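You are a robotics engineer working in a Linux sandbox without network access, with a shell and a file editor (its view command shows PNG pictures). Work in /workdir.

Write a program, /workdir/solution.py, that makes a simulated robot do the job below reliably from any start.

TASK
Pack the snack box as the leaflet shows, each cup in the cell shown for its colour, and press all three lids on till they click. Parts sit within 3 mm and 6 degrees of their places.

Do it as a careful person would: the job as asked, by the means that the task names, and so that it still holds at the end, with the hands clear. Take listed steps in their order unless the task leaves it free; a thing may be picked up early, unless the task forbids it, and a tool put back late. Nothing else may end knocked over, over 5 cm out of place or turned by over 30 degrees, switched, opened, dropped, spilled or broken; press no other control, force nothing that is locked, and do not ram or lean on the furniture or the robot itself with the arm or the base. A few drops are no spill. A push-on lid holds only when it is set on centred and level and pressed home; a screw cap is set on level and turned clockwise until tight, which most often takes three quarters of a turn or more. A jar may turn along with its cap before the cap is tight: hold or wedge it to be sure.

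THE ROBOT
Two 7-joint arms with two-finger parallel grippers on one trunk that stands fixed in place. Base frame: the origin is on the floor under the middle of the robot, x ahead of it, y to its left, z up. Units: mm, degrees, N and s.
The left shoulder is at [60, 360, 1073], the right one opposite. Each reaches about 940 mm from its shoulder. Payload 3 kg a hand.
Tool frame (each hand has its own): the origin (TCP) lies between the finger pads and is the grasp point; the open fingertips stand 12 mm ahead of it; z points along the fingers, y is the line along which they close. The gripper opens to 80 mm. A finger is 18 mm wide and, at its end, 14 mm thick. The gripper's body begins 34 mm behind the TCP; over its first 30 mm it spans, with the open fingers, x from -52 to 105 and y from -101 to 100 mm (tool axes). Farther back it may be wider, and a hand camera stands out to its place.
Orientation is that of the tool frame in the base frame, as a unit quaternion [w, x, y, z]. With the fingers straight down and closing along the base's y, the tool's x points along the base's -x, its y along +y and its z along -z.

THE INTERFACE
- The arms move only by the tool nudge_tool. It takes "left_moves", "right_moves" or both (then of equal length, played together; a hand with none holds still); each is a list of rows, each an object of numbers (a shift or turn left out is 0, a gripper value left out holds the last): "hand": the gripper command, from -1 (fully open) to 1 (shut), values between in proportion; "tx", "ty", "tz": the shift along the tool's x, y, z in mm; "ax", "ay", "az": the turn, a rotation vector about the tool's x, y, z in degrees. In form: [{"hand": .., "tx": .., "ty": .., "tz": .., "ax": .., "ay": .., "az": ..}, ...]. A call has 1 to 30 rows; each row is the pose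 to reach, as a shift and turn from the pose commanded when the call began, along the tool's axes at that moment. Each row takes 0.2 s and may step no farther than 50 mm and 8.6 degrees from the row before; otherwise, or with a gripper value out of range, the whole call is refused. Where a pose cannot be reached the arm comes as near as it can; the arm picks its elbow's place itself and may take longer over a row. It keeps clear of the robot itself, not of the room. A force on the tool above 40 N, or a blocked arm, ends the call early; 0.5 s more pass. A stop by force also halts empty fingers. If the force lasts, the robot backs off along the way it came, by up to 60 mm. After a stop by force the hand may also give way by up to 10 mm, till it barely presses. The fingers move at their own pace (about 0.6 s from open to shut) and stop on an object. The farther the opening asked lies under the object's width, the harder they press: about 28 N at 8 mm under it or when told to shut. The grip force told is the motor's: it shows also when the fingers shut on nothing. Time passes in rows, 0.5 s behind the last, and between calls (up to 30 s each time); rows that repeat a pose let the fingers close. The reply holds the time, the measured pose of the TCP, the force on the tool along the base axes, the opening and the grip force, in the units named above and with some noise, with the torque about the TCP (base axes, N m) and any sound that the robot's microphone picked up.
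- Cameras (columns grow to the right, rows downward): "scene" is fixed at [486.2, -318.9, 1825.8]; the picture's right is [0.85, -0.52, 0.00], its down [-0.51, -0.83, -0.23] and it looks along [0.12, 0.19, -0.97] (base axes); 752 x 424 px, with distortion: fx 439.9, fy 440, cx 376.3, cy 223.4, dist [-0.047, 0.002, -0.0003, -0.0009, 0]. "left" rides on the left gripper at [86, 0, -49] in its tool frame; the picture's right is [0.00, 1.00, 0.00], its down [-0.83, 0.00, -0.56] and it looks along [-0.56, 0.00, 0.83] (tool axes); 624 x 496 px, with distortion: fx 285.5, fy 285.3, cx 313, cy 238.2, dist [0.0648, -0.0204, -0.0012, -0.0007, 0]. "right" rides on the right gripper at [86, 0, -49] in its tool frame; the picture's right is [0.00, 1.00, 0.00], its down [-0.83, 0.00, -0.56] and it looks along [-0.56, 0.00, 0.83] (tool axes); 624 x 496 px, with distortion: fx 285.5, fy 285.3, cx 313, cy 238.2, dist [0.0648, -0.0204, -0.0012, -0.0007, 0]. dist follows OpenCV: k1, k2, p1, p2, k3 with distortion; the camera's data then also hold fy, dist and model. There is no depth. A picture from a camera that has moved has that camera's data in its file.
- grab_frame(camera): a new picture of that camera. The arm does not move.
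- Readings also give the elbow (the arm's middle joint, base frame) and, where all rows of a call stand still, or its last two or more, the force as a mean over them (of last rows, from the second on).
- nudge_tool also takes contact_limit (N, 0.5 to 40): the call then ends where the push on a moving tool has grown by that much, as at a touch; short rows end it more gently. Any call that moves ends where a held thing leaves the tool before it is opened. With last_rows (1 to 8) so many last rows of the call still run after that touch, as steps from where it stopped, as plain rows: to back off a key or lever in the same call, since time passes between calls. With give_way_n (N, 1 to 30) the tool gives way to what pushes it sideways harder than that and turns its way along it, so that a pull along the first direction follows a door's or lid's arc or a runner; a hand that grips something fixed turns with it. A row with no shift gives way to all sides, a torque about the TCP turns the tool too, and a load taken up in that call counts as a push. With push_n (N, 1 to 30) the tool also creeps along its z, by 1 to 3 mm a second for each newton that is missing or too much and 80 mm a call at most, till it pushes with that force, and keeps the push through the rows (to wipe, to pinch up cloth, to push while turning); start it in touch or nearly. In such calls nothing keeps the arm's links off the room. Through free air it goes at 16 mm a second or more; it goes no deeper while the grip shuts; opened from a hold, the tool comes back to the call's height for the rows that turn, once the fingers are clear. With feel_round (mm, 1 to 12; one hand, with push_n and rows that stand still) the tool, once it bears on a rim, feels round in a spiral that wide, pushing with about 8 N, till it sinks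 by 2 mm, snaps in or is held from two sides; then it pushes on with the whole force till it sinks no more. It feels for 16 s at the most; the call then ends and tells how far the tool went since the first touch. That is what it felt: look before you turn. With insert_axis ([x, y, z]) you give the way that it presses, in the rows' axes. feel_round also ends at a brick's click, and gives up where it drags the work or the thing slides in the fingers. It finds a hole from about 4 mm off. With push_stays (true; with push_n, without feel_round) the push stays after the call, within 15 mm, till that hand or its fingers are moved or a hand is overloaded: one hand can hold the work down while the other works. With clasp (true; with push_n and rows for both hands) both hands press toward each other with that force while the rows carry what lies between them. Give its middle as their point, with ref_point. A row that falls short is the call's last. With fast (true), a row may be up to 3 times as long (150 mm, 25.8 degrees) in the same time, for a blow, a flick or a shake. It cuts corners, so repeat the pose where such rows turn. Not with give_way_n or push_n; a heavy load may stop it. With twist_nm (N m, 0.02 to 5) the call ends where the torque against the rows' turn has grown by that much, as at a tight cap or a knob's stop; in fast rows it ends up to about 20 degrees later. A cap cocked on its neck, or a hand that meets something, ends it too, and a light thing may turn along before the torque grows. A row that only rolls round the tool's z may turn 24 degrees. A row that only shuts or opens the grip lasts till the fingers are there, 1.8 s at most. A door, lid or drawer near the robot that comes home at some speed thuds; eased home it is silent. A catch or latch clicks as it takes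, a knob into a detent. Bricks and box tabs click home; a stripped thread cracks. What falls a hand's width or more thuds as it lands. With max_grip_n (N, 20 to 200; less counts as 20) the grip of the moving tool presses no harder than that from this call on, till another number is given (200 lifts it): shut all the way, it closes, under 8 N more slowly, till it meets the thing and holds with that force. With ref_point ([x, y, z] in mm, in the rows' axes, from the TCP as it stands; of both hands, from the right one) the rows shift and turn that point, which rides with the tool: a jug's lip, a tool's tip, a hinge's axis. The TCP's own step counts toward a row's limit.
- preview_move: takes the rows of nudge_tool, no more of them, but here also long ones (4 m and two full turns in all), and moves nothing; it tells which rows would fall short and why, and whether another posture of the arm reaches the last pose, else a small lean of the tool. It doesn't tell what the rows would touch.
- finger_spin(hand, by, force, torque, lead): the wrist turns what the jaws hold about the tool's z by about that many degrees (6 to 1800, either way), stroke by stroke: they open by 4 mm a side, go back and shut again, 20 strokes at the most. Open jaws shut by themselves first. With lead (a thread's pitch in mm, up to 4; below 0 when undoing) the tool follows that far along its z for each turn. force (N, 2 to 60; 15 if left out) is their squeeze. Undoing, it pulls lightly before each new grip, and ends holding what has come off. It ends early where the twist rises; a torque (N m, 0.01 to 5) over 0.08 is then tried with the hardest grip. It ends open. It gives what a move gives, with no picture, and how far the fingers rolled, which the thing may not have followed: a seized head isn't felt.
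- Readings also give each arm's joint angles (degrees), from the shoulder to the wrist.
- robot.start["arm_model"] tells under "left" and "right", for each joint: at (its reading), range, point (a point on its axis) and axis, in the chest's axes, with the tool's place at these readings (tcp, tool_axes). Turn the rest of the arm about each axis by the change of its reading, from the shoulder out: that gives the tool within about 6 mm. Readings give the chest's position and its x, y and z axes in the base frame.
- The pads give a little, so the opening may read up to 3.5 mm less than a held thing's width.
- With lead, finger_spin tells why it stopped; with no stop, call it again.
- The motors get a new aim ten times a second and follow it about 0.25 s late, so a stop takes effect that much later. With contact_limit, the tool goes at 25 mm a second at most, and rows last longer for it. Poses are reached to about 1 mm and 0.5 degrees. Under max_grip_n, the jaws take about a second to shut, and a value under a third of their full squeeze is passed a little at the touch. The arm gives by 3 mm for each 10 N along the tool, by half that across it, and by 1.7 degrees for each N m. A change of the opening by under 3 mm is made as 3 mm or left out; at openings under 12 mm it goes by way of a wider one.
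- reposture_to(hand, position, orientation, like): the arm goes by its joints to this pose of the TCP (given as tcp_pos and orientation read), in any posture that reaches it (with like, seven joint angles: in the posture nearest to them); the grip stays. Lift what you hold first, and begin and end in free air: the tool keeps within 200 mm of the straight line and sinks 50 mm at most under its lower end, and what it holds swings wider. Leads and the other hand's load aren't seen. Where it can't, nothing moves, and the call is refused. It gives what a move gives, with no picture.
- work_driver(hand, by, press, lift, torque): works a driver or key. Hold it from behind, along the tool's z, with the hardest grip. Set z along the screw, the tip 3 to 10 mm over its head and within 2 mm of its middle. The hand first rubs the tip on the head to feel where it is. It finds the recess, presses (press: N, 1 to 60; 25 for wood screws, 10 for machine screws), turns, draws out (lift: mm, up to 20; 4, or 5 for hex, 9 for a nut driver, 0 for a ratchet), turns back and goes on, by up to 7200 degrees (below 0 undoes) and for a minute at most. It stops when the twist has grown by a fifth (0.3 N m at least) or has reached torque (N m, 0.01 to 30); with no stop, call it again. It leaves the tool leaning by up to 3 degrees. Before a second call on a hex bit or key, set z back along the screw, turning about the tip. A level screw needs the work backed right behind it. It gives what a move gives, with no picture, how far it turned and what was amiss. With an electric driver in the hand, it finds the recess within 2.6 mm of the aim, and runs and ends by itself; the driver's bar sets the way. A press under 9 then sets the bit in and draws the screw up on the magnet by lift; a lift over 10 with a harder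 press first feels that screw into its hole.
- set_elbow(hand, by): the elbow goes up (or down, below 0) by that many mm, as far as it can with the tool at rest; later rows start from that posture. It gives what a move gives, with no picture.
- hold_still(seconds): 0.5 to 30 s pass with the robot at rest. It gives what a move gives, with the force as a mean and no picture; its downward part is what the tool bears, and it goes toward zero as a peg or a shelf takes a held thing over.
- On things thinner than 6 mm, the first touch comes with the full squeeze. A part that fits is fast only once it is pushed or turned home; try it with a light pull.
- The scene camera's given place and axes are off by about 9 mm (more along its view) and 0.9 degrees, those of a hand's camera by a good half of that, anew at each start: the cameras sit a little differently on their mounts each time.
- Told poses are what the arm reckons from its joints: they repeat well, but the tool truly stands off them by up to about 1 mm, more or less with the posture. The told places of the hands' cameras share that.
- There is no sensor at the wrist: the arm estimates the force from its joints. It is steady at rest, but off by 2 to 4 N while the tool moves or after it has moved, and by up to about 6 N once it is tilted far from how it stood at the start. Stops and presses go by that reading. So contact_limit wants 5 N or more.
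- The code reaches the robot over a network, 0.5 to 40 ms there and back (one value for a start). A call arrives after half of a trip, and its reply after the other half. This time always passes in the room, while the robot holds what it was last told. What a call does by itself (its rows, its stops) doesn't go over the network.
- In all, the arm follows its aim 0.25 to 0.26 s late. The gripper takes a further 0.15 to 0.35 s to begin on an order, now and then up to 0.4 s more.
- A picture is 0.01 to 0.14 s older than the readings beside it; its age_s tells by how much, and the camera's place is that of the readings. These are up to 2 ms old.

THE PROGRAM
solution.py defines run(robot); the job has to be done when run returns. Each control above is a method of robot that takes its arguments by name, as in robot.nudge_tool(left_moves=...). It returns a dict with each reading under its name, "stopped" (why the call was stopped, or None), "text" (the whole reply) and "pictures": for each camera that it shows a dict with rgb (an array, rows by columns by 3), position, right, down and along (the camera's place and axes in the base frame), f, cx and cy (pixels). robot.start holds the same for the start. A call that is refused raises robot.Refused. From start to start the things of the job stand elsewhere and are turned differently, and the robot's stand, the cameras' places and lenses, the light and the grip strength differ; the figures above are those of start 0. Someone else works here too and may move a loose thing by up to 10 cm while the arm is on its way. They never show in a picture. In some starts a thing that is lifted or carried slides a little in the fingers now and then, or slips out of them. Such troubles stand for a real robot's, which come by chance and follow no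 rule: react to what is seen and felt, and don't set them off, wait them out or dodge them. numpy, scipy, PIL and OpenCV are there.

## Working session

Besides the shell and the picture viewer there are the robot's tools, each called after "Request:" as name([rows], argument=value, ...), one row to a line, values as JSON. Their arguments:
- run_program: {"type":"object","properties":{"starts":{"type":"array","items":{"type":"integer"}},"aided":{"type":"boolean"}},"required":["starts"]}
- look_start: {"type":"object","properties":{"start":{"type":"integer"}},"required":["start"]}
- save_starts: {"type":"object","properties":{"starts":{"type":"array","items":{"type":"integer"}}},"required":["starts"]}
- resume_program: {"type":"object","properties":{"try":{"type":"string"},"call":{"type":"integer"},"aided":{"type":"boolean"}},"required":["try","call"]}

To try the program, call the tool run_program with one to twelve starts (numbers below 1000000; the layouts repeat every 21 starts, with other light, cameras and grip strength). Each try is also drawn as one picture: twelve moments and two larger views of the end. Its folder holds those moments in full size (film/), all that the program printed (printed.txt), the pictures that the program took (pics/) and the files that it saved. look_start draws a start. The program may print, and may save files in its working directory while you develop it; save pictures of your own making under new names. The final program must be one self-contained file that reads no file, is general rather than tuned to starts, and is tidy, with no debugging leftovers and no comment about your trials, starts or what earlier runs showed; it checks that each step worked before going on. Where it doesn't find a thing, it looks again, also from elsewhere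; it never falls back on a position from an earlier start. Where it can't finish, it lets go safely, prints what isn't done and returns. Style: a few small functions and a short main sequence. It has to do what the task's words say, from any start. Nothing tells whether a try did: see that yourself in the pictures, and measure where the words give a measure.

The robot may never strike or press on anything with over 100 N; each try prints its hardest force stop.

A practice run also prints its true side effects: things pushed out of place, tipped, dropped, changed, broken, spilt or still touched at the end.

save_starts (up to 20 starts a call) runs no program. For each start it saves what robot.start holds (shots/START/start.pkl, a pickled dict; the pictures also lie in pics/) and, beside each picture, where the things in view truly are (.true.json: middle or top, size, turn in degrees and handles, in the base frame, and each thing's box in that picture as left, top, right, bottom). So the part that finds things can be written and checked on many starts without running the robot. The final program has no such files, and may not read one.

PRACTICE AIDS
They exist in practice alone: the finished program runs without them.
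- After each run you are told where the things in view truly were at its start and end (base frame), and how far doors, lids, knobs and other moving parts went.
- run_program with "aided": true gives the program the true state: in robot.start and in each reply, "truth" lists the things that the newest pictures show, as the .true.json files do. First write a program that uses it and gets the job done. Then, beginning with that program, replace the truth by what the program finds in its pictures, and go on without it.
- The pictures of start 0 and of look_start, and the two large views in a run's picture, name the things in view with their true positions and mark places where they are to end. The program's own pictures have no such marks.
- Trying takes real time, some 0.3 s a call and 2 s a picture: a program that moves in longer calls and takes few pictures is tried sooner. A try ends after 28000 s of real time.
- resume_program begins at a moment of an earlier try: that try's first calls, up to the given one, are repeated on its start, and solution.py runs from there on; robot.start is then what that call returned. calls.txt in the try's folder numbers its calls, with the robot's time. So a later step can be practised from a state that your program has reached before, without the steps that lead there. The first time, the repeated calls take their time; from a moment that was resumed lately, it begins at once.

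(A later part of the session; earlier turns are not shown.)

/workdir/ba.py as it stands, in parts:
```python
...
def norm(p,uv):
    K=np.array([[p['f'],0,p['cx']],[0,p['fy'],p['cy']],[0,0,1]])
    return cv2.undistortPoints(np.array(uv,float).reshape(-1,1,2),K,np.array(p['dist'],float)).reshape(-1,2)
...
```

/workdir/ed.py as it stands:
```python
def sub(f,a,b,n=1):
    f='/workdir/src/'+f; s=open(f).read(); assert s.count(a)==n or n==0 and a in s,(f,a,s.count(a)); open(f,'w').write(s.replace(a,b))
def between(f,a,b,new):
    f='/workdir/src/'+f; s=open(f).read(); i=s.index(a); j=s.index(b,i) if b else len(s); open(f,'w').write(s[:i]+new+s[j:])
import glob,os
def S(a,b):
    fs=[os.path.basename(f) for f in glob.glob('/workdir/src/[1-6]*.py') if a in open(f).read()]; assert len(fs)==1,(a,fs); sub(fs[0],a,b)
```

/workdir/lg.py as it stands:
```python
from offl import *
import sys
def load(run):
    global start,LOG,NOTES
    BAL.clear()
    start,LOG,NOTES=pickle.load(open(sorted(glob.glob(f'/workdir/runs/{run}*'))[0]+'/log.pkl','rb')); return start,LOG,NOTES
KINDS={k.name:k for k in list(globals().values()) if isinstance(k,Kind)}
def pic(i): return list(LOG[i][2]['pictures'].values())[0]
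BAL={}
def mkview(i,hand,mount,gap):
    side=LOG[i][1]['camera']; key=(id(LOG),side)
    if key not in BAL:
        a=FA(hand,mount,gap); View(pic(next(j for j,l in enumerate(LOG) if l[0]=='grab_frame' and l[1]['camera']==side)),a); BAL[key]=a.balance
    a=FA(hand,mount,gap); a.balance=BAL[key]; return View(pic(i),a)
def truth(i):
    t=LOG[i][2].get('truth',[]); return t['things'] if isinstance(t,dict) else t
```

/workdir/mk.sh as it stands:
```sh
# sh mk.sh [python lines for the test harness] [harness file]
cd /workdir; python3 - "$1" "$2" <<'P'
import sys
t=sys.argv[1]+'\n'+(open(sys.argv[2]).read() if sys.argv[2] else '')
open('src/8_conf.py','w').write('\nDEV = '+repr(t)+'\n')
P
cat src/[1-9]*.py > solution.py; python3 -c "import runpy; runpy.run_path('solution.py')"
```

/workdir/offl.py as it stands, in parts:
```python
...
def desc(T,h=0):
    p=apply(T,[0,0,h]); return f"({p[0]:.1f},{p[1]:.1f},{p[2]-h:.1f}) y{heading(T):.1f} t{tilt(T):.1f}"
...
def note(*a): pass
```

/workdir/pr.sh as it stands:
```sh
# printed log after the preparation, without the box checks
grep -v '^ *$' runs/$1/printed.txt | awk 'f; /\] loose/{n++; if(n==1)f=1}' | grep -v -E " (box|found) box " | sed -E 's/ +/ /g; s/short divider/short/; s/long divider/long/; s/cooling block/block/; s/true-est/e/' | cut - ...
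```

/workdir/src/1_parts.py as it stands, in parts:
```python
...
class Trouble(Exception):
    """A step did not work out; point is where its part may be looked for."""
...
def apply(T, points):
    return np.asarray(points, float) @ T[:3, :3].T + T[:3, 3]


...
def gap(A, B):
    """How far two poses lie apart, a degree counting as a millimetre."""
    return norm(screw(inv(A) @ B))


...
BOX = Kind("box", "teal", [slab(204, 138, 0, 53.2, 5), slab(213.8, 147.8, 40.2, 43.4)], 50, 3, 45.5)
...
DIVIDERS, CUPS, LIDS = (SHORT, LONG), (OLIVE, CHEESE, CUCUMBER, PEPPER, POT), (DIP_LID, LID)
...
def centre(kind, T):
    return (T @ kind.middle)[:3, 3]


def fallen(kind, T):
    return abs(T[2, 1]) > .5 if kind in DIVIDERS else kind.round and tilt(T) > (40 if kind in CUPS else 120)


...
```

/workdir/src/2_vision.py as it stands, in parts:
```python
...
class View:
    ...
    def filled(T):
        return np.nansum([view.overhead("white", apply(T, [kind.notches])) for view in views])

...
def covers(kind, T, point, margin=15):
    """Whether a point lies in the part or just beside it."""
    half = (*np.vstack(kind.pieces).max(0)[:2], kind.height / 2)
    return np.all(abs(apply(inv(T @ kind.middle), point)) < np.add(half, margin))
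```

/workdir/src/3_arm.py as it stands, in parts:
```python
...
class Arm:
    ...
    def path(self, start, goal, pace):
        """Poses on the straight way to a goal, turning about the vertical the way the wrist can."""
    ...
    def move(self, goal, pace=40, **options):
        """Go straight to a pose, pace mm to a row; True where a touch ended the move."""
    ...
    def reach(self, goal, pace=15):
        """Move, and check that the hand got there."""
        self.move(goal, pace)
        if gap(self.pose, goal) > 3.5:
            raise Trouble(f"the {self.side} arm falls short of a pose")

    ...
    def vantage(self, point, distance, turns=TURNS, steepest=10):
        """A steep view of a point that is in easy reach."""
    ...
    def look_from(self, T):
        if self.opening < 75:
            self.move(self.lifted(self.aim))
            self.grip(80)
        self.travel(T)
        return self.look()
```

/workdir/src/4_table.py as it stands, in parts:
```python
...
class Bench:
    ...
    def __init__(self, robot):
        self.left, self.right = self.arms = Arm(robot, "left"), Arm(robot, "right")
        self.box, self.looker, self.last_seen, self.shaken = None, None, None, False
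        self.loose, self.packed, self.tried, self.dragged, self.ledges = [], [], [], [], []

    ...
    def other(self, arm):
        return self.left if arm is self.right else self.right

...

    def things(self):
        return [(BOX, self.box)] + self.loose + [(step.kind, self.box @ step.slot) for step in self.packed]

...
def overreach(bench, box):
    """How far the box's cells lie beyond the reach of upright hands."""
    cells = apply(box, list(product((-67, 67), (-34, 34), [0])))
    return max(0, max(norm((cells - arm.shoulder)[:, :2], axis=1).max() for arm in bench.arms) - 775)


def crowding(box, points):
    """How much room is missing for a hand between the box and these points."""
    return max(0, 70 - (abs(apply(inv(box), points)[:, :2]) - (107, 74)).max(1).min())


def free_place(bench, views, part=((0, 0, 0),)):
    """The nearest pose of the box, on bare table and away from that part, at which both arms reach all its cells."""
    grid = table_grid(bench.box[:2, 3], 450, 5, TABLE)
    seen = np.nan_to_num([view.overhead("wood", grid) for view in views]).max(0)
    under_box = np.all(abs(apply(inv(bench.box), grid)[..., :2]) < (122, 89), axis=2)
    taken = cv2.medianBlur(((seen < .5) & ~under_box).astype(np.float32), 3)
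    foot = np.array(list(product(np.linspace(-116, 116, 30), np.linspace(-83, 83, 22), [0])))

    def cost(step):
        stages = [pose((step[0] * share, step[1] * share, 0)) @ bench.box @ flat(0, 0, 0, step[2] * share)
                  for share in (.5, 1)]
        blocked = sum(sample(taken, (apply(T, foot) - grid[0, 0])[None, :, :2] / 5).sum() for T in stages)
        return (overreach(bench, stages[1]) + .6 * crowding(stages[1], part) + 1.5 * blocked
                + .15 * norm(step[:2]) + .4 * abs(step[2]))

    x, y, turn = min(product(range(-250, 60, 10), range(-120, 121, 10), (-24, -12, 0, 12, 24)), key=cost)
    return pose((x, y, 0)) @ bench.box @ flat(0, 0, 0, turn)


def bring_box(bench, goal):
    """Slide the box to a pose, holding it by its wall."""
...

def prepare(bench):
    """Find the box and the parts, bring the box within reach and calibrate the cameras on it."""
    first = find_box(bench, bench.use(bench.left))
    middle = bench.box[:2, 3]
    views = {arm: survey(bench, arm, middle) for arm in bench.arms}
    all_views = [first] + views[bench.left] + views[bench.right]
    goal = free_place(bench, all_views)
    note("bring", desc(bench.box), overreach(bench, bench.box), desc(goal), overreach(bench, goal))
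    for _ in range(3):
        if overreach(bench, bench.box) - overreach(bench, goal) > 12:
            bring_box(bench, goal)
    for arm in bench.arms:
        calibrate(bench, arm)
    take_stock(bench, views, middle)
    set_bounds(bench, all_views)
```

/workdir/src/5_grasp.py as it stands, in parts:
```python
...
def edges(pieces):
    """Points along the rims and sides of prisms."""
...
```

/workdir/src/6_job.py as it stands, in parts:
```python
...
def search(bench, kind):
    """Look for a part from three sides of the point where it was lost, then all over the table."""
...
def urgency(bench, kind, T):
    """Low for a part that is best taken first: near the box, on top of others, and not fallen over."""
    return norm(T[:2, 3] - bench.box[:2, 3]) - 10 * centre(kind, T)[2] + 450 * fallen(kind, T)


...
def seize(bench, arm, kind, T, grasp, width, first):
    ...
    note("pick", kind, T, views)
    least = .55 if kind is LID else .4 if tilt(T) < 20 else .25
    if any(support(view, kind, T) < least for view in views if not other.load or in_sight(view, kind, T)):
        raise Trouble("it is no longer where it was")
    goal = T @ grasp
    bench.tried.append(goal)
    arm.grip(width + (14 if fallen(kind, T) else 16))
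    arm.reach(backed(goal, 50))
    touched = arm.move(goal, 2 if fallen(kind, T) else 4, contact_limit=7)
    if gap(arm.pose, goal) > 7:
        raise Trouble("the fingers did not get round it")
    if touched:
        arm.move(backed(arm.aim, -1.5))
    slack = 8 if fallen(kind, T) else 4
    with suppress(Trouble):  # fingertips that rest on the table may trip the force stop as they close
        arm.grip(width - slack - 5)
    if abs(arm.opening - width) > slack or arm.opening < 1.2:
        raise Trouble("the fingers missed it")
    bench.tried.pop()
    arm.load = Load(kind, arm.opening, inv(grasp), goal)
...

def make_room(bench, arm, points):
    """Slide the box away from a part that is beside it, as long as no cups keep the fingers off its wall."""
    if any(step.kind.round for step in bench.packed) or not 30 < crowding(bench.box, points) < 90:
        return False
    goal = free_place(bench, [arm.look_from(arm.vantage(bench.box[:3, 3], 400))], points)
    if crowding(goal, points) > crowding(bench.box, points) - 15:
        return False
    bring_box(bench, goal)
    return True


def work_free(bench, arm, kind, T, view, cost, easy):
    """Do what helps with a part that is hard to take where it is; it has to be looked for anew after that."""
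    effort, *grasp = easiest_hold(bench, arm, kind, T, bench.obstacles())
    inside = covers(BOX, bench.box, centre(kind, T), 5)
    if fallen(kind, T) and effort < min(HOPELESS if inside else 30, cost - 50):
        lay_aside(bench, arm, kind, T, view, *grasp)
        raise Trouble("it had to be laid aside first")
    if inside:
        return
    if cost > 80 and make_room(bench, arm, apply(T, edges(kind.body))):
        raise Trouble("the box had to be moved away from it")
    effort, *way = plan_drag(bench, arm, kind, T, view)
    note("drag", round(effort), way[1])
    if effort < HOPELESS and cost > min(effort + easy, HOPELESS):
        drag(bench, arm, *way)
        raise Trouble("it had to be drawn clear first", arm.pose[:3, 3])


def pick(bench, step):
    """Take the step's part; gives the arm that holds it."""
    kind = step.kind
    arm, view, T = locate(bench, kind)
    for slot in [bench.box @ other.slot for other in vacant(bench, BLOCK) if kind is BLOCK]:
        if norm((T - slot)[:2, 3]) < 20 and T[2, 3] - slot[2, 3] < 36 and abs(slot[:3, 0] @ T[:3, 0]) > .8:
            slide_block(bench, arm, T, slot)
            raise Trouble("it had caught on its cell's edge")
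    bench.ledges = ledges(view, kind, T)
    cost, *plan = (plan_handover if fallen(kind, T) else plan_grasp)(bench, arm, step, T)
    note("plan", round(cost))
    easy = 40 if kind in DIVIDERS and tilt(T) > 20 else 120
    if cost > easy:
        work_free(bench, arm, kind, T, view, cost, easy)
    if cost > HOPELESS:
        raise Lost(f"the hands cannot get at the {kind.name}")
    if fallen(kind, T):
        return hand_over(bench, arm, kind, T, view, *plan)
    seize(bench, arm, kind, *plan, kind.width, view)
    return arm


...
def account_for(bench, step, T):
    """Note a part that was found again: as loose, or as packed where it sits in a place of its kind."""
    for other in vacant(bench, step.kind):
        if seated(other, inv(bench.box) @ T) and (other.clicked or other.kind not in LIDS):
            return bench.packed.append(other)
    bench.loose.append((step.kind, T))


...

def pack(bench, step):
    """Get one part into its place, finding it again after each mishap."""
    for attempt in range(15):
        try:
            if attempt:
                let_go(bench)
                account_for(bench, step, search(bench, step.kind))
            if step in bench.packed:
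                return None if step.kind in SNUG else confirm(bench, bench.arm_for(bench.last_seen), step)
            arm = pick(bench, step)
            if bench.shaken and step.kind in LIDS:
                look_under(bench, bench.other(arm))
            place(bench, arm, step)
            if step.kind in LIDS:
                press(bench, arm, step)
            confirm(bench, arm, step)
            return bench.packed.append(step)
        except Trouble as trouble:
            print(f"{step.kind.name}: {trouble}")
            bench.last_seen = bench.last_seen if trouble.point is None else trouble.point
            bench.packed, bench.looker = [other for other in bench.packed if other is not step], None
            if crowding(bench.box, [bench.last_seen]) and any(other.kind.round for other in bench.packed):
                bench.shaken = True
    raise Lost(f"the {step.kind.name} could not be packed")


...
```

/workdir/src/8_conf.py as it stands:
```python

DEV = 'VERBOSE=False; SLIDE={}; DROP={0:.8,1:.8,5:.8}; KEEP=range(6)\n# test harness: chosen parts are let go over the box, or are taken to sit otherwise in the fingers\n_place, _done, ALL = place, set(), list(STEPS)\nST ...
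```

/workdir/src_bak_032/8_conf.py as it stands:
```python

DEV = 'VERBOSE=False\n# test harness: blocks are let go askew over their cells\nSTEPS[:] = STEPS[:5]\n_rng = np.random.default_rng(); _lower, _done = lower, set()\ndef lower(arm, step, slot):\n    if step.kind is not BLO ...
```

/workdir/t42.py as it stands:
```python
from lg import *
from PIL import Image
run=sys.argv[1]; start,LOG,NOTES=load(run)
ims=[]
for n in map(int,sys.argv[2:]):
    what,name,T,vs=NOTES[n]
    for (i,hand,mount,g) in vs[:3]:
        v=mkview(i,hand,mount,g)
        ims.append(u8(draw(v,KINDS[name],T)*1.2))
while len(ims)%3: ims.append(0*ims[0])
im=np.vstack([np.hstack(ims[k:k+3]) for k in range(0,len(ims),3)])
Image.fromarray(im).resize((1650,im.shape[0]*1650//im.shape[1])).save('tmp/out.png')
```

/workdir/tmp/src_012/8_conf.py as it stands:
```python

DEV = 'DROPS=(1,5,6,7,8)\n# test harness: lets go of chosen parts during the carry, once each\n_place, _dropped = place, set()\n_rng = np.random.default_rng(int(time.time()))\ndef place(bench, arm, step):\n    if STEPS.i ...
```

View /workdir/tmp/out.png

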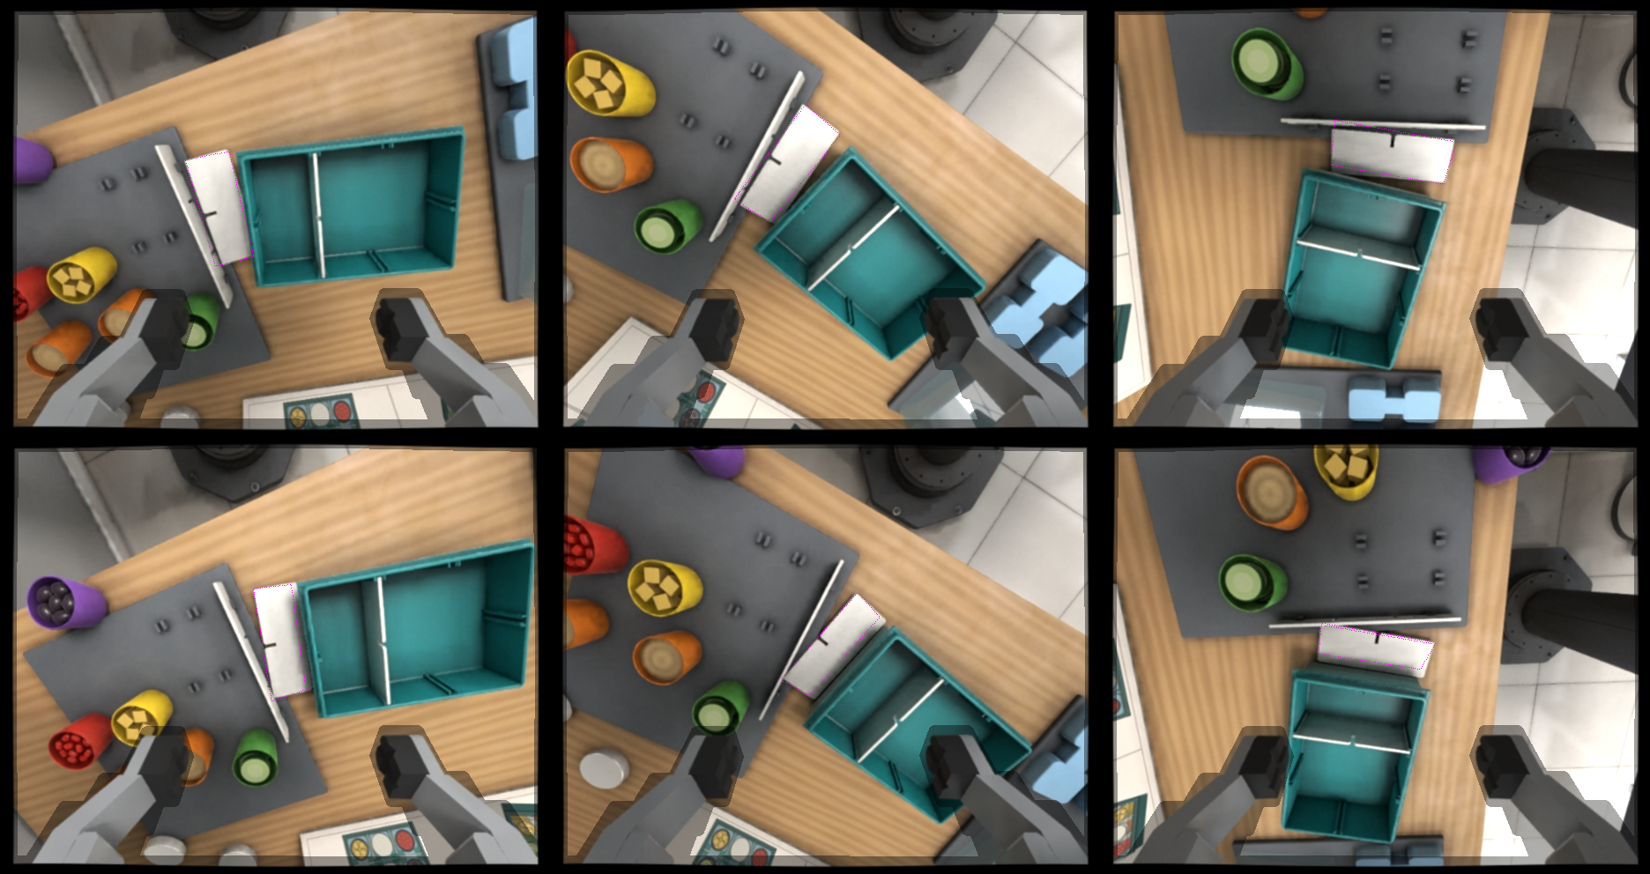

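```bash
cd /workdir && sh pr.sh 036_start5 190 | grep -v search | awk '/TEST drop long/{c++} c>=1' | head -60
```

```text
TEST drop long [ 19.8 -71.7 -0. ]
long: TEST
[382] n70 stray long (674.1,-118.6,759.4) y-176.4 t113.8 sup [0.99, 0.99, 0.99] | e [ 0.5 -1. -0.9] y-5.0 t111
[384] n71 locate long (674.4,-118.7,759.3) y-175.8 t113.7 sup [0.98] off [ 0.3 0.2 -0. 0. 0.1 -0.2] | e [ 0.2 -0.8 -0.8] y-5.0 t111
[384] plan 118
[386] drag 198 [-28.3 20.6 0. ]
[389] n72 pick long (674.0,-118.8,759.3) y-175.9 t114.0 sup [0.97, 0.96] | e [ 0.6 -0.7 -0.7] y-5.0 t111
 [391] right t737.2 {'contact_limit': 7} [769.7, -114.8, 804.5] F [0.1, -1.8, -2.8] open 39.0 0.1 stopped in row 7 (right hand) TOUCH
long: the fingers did not get round it
 [393] right t740.3 {} [774.6, -117.4, 849.0] F [-1.3, -1.0, -2.0] open 49.0 0.1 right hand out of reach, approached as far as the arm can: row 4 (row 4: the arm is stretched; short by 6.0 m
[404] n76 stray long (674.0,-118.0,758.3) y-175.5 t113.7 sup [0.99, 0.99, 0.99] | e [ 0.7 -0.5 0.2] y-4.0 t111
[406] n77 locate long (674.3,-118.0,758.3) y-175.3 t113.6 sup [0.97] off [ 0.3 0.1 -0. 0.1 0.2 -0.1] | e [ 0.3 -0.5 0.2] y-4.0 t111
[406] plan 178
[408] drag 200 [-28.3 20.6 0. ]
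[411] n78 pick long (674.3,-118.2,758.3) y-175.6 t113.3 sup [0.98, 0.96] | e [ 0.4 -0.4 0.1] y-4.0 t111
 [413] right t804.8 {'contact_limit': 7} [765.6, -111.7, 778.4] F [-0.3, -1.3, -0.8] open 39.0 0.1 stopped in row 20 (right hand) TOUCH
long: the fingers did not get round it
 [415] right t807.7 {} [773.2, -114.3, 820.4] F [0.1, -0.2, -1.1] open 49.1 0.0 right hand out of reach, approached as far as the arm can: row 4 (row 4: the arm is stretched; short by 7.0 mm
[426] n82 stray long (674.1,-117.3,759.0) y-176.4 t114.1 sup [0.99, 0.99, 0.99] | e [ 0.6 -1.2 -0.4] y-4.0 t111
[428] n83 locate long (674.5,-117.5,758.9) y-175.9 t114.0 sup [0.98] off [ 0.4 0.3 -0.2 0.1 0.2 -0.2] | e [ 0.2 -0.9 -0.3] y-4.0 t111
[428] plan 228
[430] drag 203 [-28.3 20.6 0. ]
TEST gave up: long the hands cannot get at the long divider
Stopped: the hands cannot get at the long. Not done: long divider
cpu 196.382304688 
```

```bash
cd /workdir && python3 t42.py 036_start5 70 72; python3 - <<'E'
import sys; sys.path.insert(0,'/workdir')
from lg import *
start,LOG,NOTES=load('036_start5')
for i in list(range(386,394))+list(range(409,415)):
    n,k,r=LOG[i]
    if n=='nudge_tool': print(i,{a:b for a,b in k.items() if 'moves' not in a},r['right_tcp_pos'],r['right_orientation'],r['right_contact_force'],r['right_ft_torque'],r['right_opening'],r['right_joint angles'],(r['stopped'] or '')[:60])
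E
```

```text
386 {} [773.9, -114.7, 835.4] [-0.131, 0.04, 0.991, 0.006] [-1.4, -2.0, -1.7] [0.3, -0.01, -0.12] 80.0 [16.3, 76.3, 3.8, 27.5, 2.0, 90.2, 22.1] 
387 {} [773.2, -115.4, 817.5] [-0.131, 0.039, 0.991, 0.006] [-0.5, 0.1, -1.1] [0.01, 0.19, -0.14] 80.0 [16.4, 79.9, 4.2, 23.5, 1.6, 90.6, 22.0] 
389 {} [773.0, -114.9, 817.0] [-0.129, 0.04, 0.991, 0.004] [-1.2, -1.5, -1.1] [0.37, 0.0, -0.04] 39.0 [16.6, 81.2, 4.0, 21.2, 1.4, 91.4, 22.2] 
390 {} [772.9, -114.6, 811.4] [-0.13, 0.044, 0.99, 0.003] [0.5, -1.5, 0.5] [0.17, -0.05, -0.1] 39.0 [16.4, 77.2, 3.8, 29.4, 1.7, 87.4, 22.5] 
391 {'contact_limit': 7} [769.7, -114.8, 804.5] [-0.13, 0.044, 0.99, 0.003] [0.1, -1.8, -2.8] [0.25, 0.19, -0.23] 39.0 [15.9, 73.8, 4.5, 36.7, 1.1, 83.6, 22.6] stopped in row 7 (right hand): the force on the tool changed
392 {} [769.6, -114.7, 804.7] [-0.13, 0.045, 0.99, 0.003] [-1.1, -1.7, -2.7] [0.25, 0.1, -0.23] 49.0 [15.9, 73.7, 4.5, 36.8, 1.1, 83.5, 22.6] 
393 {} [774.6, -117.4, 849.0] [-0.13, 0.044, 0.99, 0.003] [-1.3, -1.0, -2.0] [0.3, 0.13, -0.09] 49.0 [16.2, 76.6, 4.1, 25.0, 1.5, 92.4, 22.6] 
409 {} [773.0, -113.7, 816.3] [-0.13, 0.039, 0.991, 0.005] [0.1, 0.1, -2.3] [-0.01, 0.07, -0.08] 80.0 [15.7, 79.3, 7.3, 24.9, -1.5, 89.8, 22.6] 
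411 {} [773.0, -113.7, 816.4] [-0.13, 0.039, 0.991, 0.005] [0.0, 0.2, -2.2] [-0.02, 0.06, -0.08] 39.2 [15.7, 79.3, 7.3, 24.9, -1.5, 89.8, 22.6] 
412 {} [772.0, -113.6, 810.9] [-0.133, 0.039, 0.99, 0.009] [0.2, -0.5, -1.1] [0.13, 0.13, -0.02] 39.2 [15.2, 77.8, 7.5, 28.7, -1.2, 87.8, 22.4] 
413 {'contact_limit': 7} [765.6, -111.7, 778.4] [-0.13, 0.039, 0.991, 0.006] [-0.3, -1.3, -0.8] [0.39, 0.04, -0.13] 39.0 [15.5, 74.7, 6.0, 39.0, -0.1, 80.2, 22.3] stopped in row 20 (right hand): the force on the tool change
414 {} [765.9, -112.0, 778.9] [-0.133, 0.039, 0.99, 0.009] [1.0, -1.8, -0.1] [0.23, 0.13, -0.05] 48.8 [15.4, 75.2, 6.2, 38.0, 0.1, 80.9, 22.1] 
```

View /workdir/tmp/out.png

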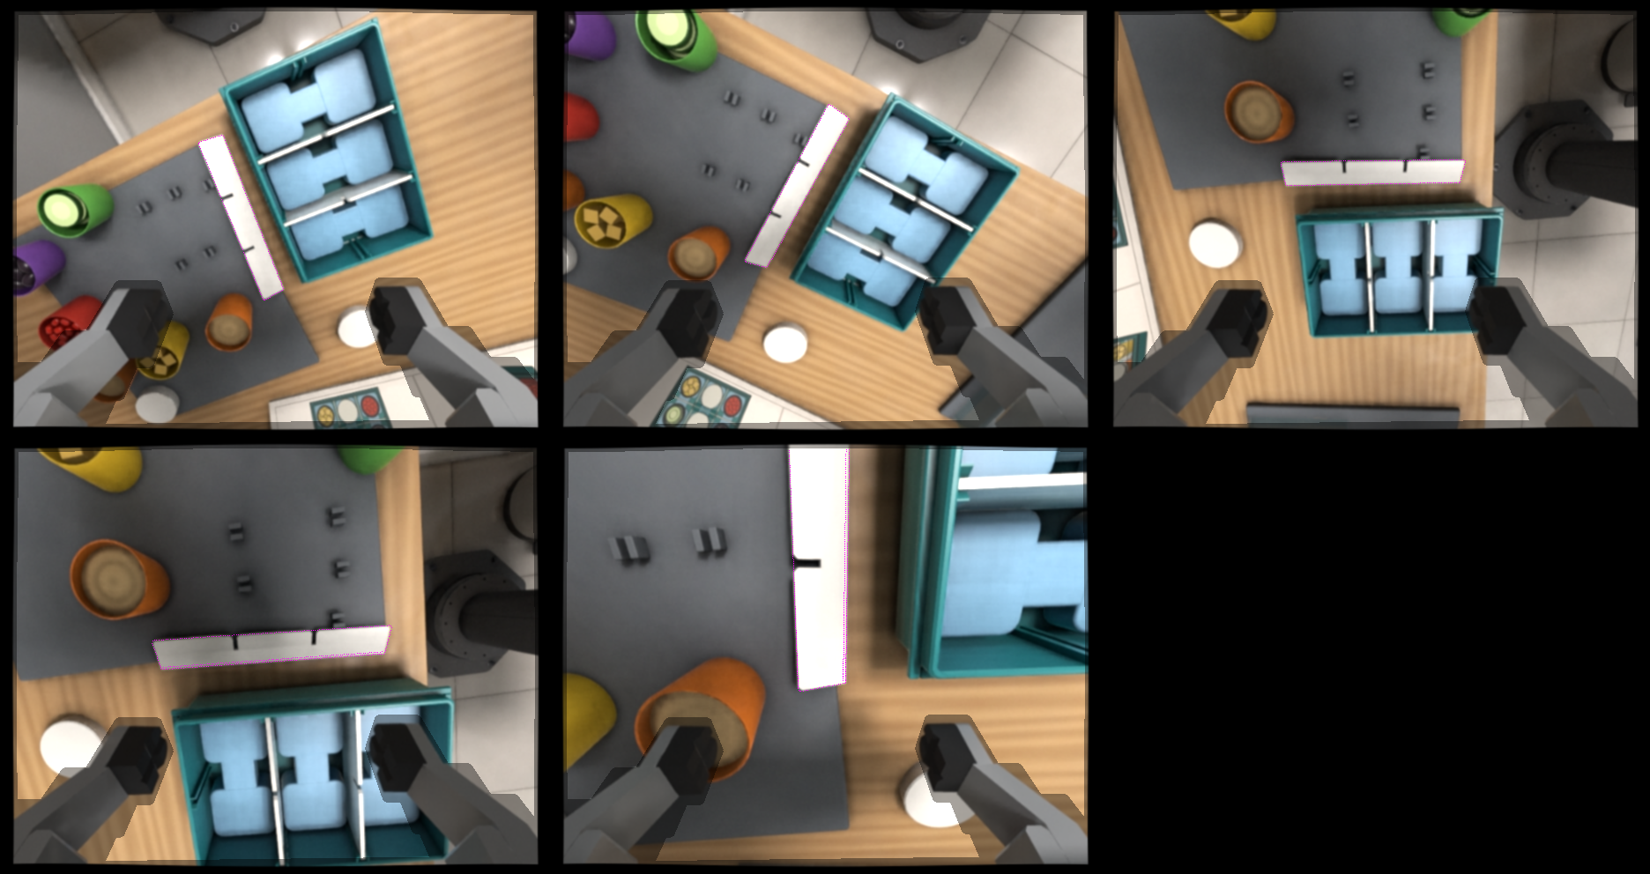

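```bash
cd /workdir && sh pr.sh 036_start11 190 | awk '/TEST drop/{c++} c>=2' | head -6; python3 t42.py 036_start11 35 45
```

```text
TEST drop short [ 7.1 -80.1 -0. ]
short: TEST
[178] n35 search short (596.2,49.3,740.0) y-0.0 t0.0 sup [0.12, 0.0, 0.0] | e [-14.2 14.7 4. ] y-7.0 t0
[186] n36 search short (615.6,-153.8,740.0) y-0.0 t0.0 sup [0.0, 0.01, 0.01, 0.04] | e [-31.6 208.8 28. ] y-4.0 t25
[195] n37 search short (615.6,346.2,740.0) y-0.0 t0.0 sup [0.0, 0.0, 0.0, 0.02] | e [ -33.6 -282.2 4. ] y-7.0 t0
[195] n38 stray short (586.2,25.5,783.1) y160.0 t138.5 sup [0.01, 0.0, 0.0] | e [-11. 24.1 2.9] y-7.0 t0
```

View /workdir/tmp/out.png

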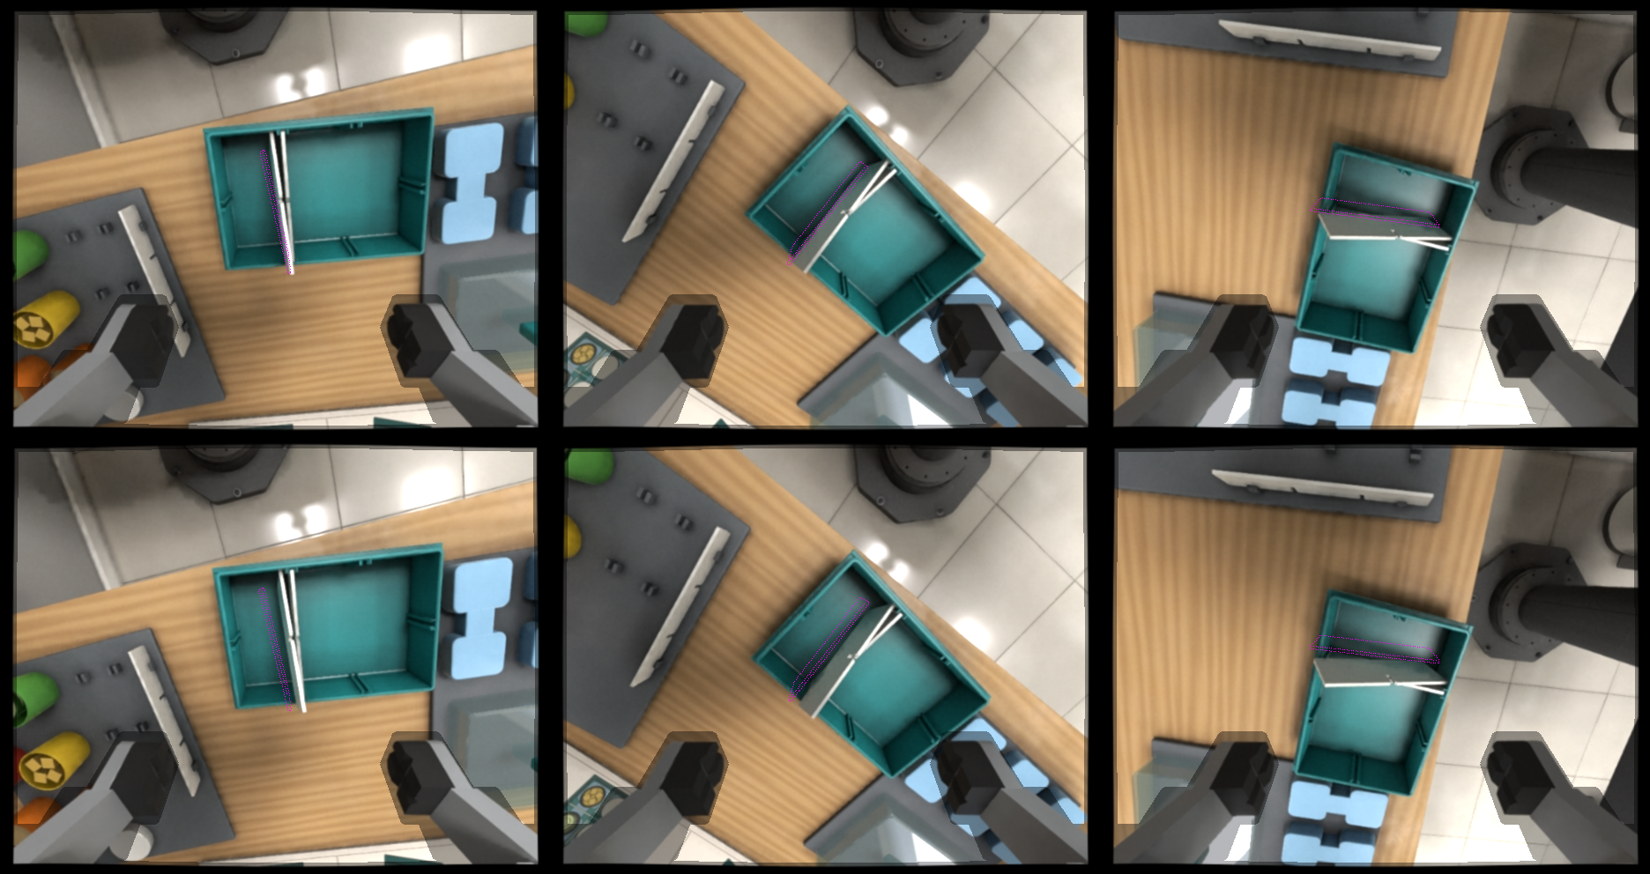

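```bash
cd /workdir && cat > tmp/e.py <<'E'
import sys; sys.path.insert(0,'/workdir')
from ed import *
S('note("plan", round(cost))','note("plan", np.round(cost))')
S('note("drag", round(effort), way[1])','note("drag", np.round(effort), way[1])')
S('''    """Low for a part that is best taken first: near the box, on top of others, and not fallen over."""
    return norm(T[:2, 3] - bench.box[:2, 3]) - 10 * centre(kind, T)[2] + 450 * fallen(kind, T)
''','''    """Low for a part that is best taken first: in or near the box, on top of others, and not fallen over."""
    middle = centre(kind, T)
    return (norm(middle - bench.box[:3, 3]) - 10 * middle[2] + 450 * fallen(kind, T)
            - 1000 * covers(BOX, bench.box, middle, 5))
''')
S('''    touched = arm.move(goal, 2 if fallen(kind, T) else 4, contact_limit=7)
    if gap(arm.pose, goal) > 7:
        raise Trouble("the fingers did not get round it")
''','''    for _ in range(2):  # a stretched arm may feel a touch where there is none
        touched = arm.move(goal, 2 if fallen(kind, T) else 4, contact_limit=7)
        if gap(arm.pose, goal) < 7:
            break
    else:
        raise Trouble("the fingers did not get round it")
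''')
S('''def free_place(bench, views, part=((0, 0, 0),)):
    """The nearest pose of the box, on bare table and away from that part, at which both arms reach all its cells."""
''','''def free_place(bench, views, part=((0, 0, 0),), reach=1):
    """The nearest pose of the box on bare table and away from that part; reach is how much
    it counts that both arms get to all its cells."""
''')
S('''        return (overreach(bench, stages[1]) + .6 * crowding(stages[1], part) + 1.5 * blocked
''','''        return (reach * overreach(bench, stages[1]) + .6 * crowding(stages[1], part) + 1.5 * blocked
''')
S('''def prepare(bench):
''','''def keep_in_reach(bench):
    """Slide the box to its working place, as long as no cups keep the fingers off its wall."""
    for _ in range(3):
        if not bench.filled() and overreach(bench, bench.box) - overreach(bench, bench.place) > 12:
            bring_box(bench, bench.place)


def prepare(bench):
''')
S('''    goal = free_place(bench, all_views)
    note("bring", desc(bench.box), overreach(bench, bench.box), desc(goal), overreach(bench, goal))
    for _ in range(3):
        if overreach(bench, bench.box) - overreach(bench, goal) > 12:
            bring_box(bench, goal)
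''','''    bench.place = free_place(bench, all_views)
    note("bring", desc(bench.box), overreach(bench, bench.box), desc(bench.place), overreach(bench, bench.place))
    keep_in_reach(bench)
''')
S('''        self.box, self.looker, self.last_seen, self.shaken = None, None, None, False
''','''        self.box, self.place, self.looker, self.last_seen, self.shaken = None, None, None, None, False
''')
S('''    def things(self):
''','''    def filled(self):
        return any(step.kind.round for step in self.packed)

    def things(self):
''')
between('6_job.py','def make_room','def work_free','''def make_room(bench, arm, kind, T):
    """Slide the box away from a part beside it; a divider goes in even where the outer cells are out of reach."""
    points = apply(T, edges(kind.body))
    if bench.filled() or not 30 < crowding(bench.box, points) < 90:
        return False
    view = arm.look_from(arm.vantage(bench.box[:3, 3], 400))
    goal = free_place(bench, [view], points, .25 if kind in DIVIDERS else 1)
    if crowding(goal, points) > crowding(bench.box, points) - 15:
        return False
    bring_box(bench, goal)
    return True


''')
S('make_room(bench, arm, apply(T, edges(kind.body)))','make_room(bench, arm, kind, T)')
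S('''            if crowding(bench.box, [bench.last_seen]) and any(other.kind.round for other in bench.packed):
                bench.shaken = True
''','''            bench.shaken |= bench.filled() and crowding(bench.box, [bench.last_seen]) > 0
''')
S('''            pack(bench, step)
        print(''','''            pack(bench, step)
            keep_in_reach(bench)
        print(''')
E
python3 tmp/e.py && sed -i 's/\*\* 2 \* 110/** POW * FAR/' over.txt && sh mk.sh "VERBOSE=False; SLIDE={}; POW=.7; FAR=150; DROP={0:.6,1:.6,5:.9}; KEEP=range(7)" over.txt
```

```text
(no output)
```

```bash
cd /workdir && cat > tmp/e.py <<'E'
import sys; sys.path.insert(0,'/workdir')
from ed import *
S('''            pack(bench, step)
            keep_in_reach(bench)
''','''            pack(bench, step)
''')
S('''                account_for(bench, step, search(bench, step.kind))
''','''                account_for(bench, step, search(bench, step.kind))
            else:
                keep_in_reach(bench)
''')
E
python3 tmp/e.py && sh mk.sh "VERBOSE=False; SLIDE={}; POW=.7; FAR=150; DROP={0:.6,1:.6,5:.9}; KEEP=range(7)" over.txt
```

```text
(no output)
```

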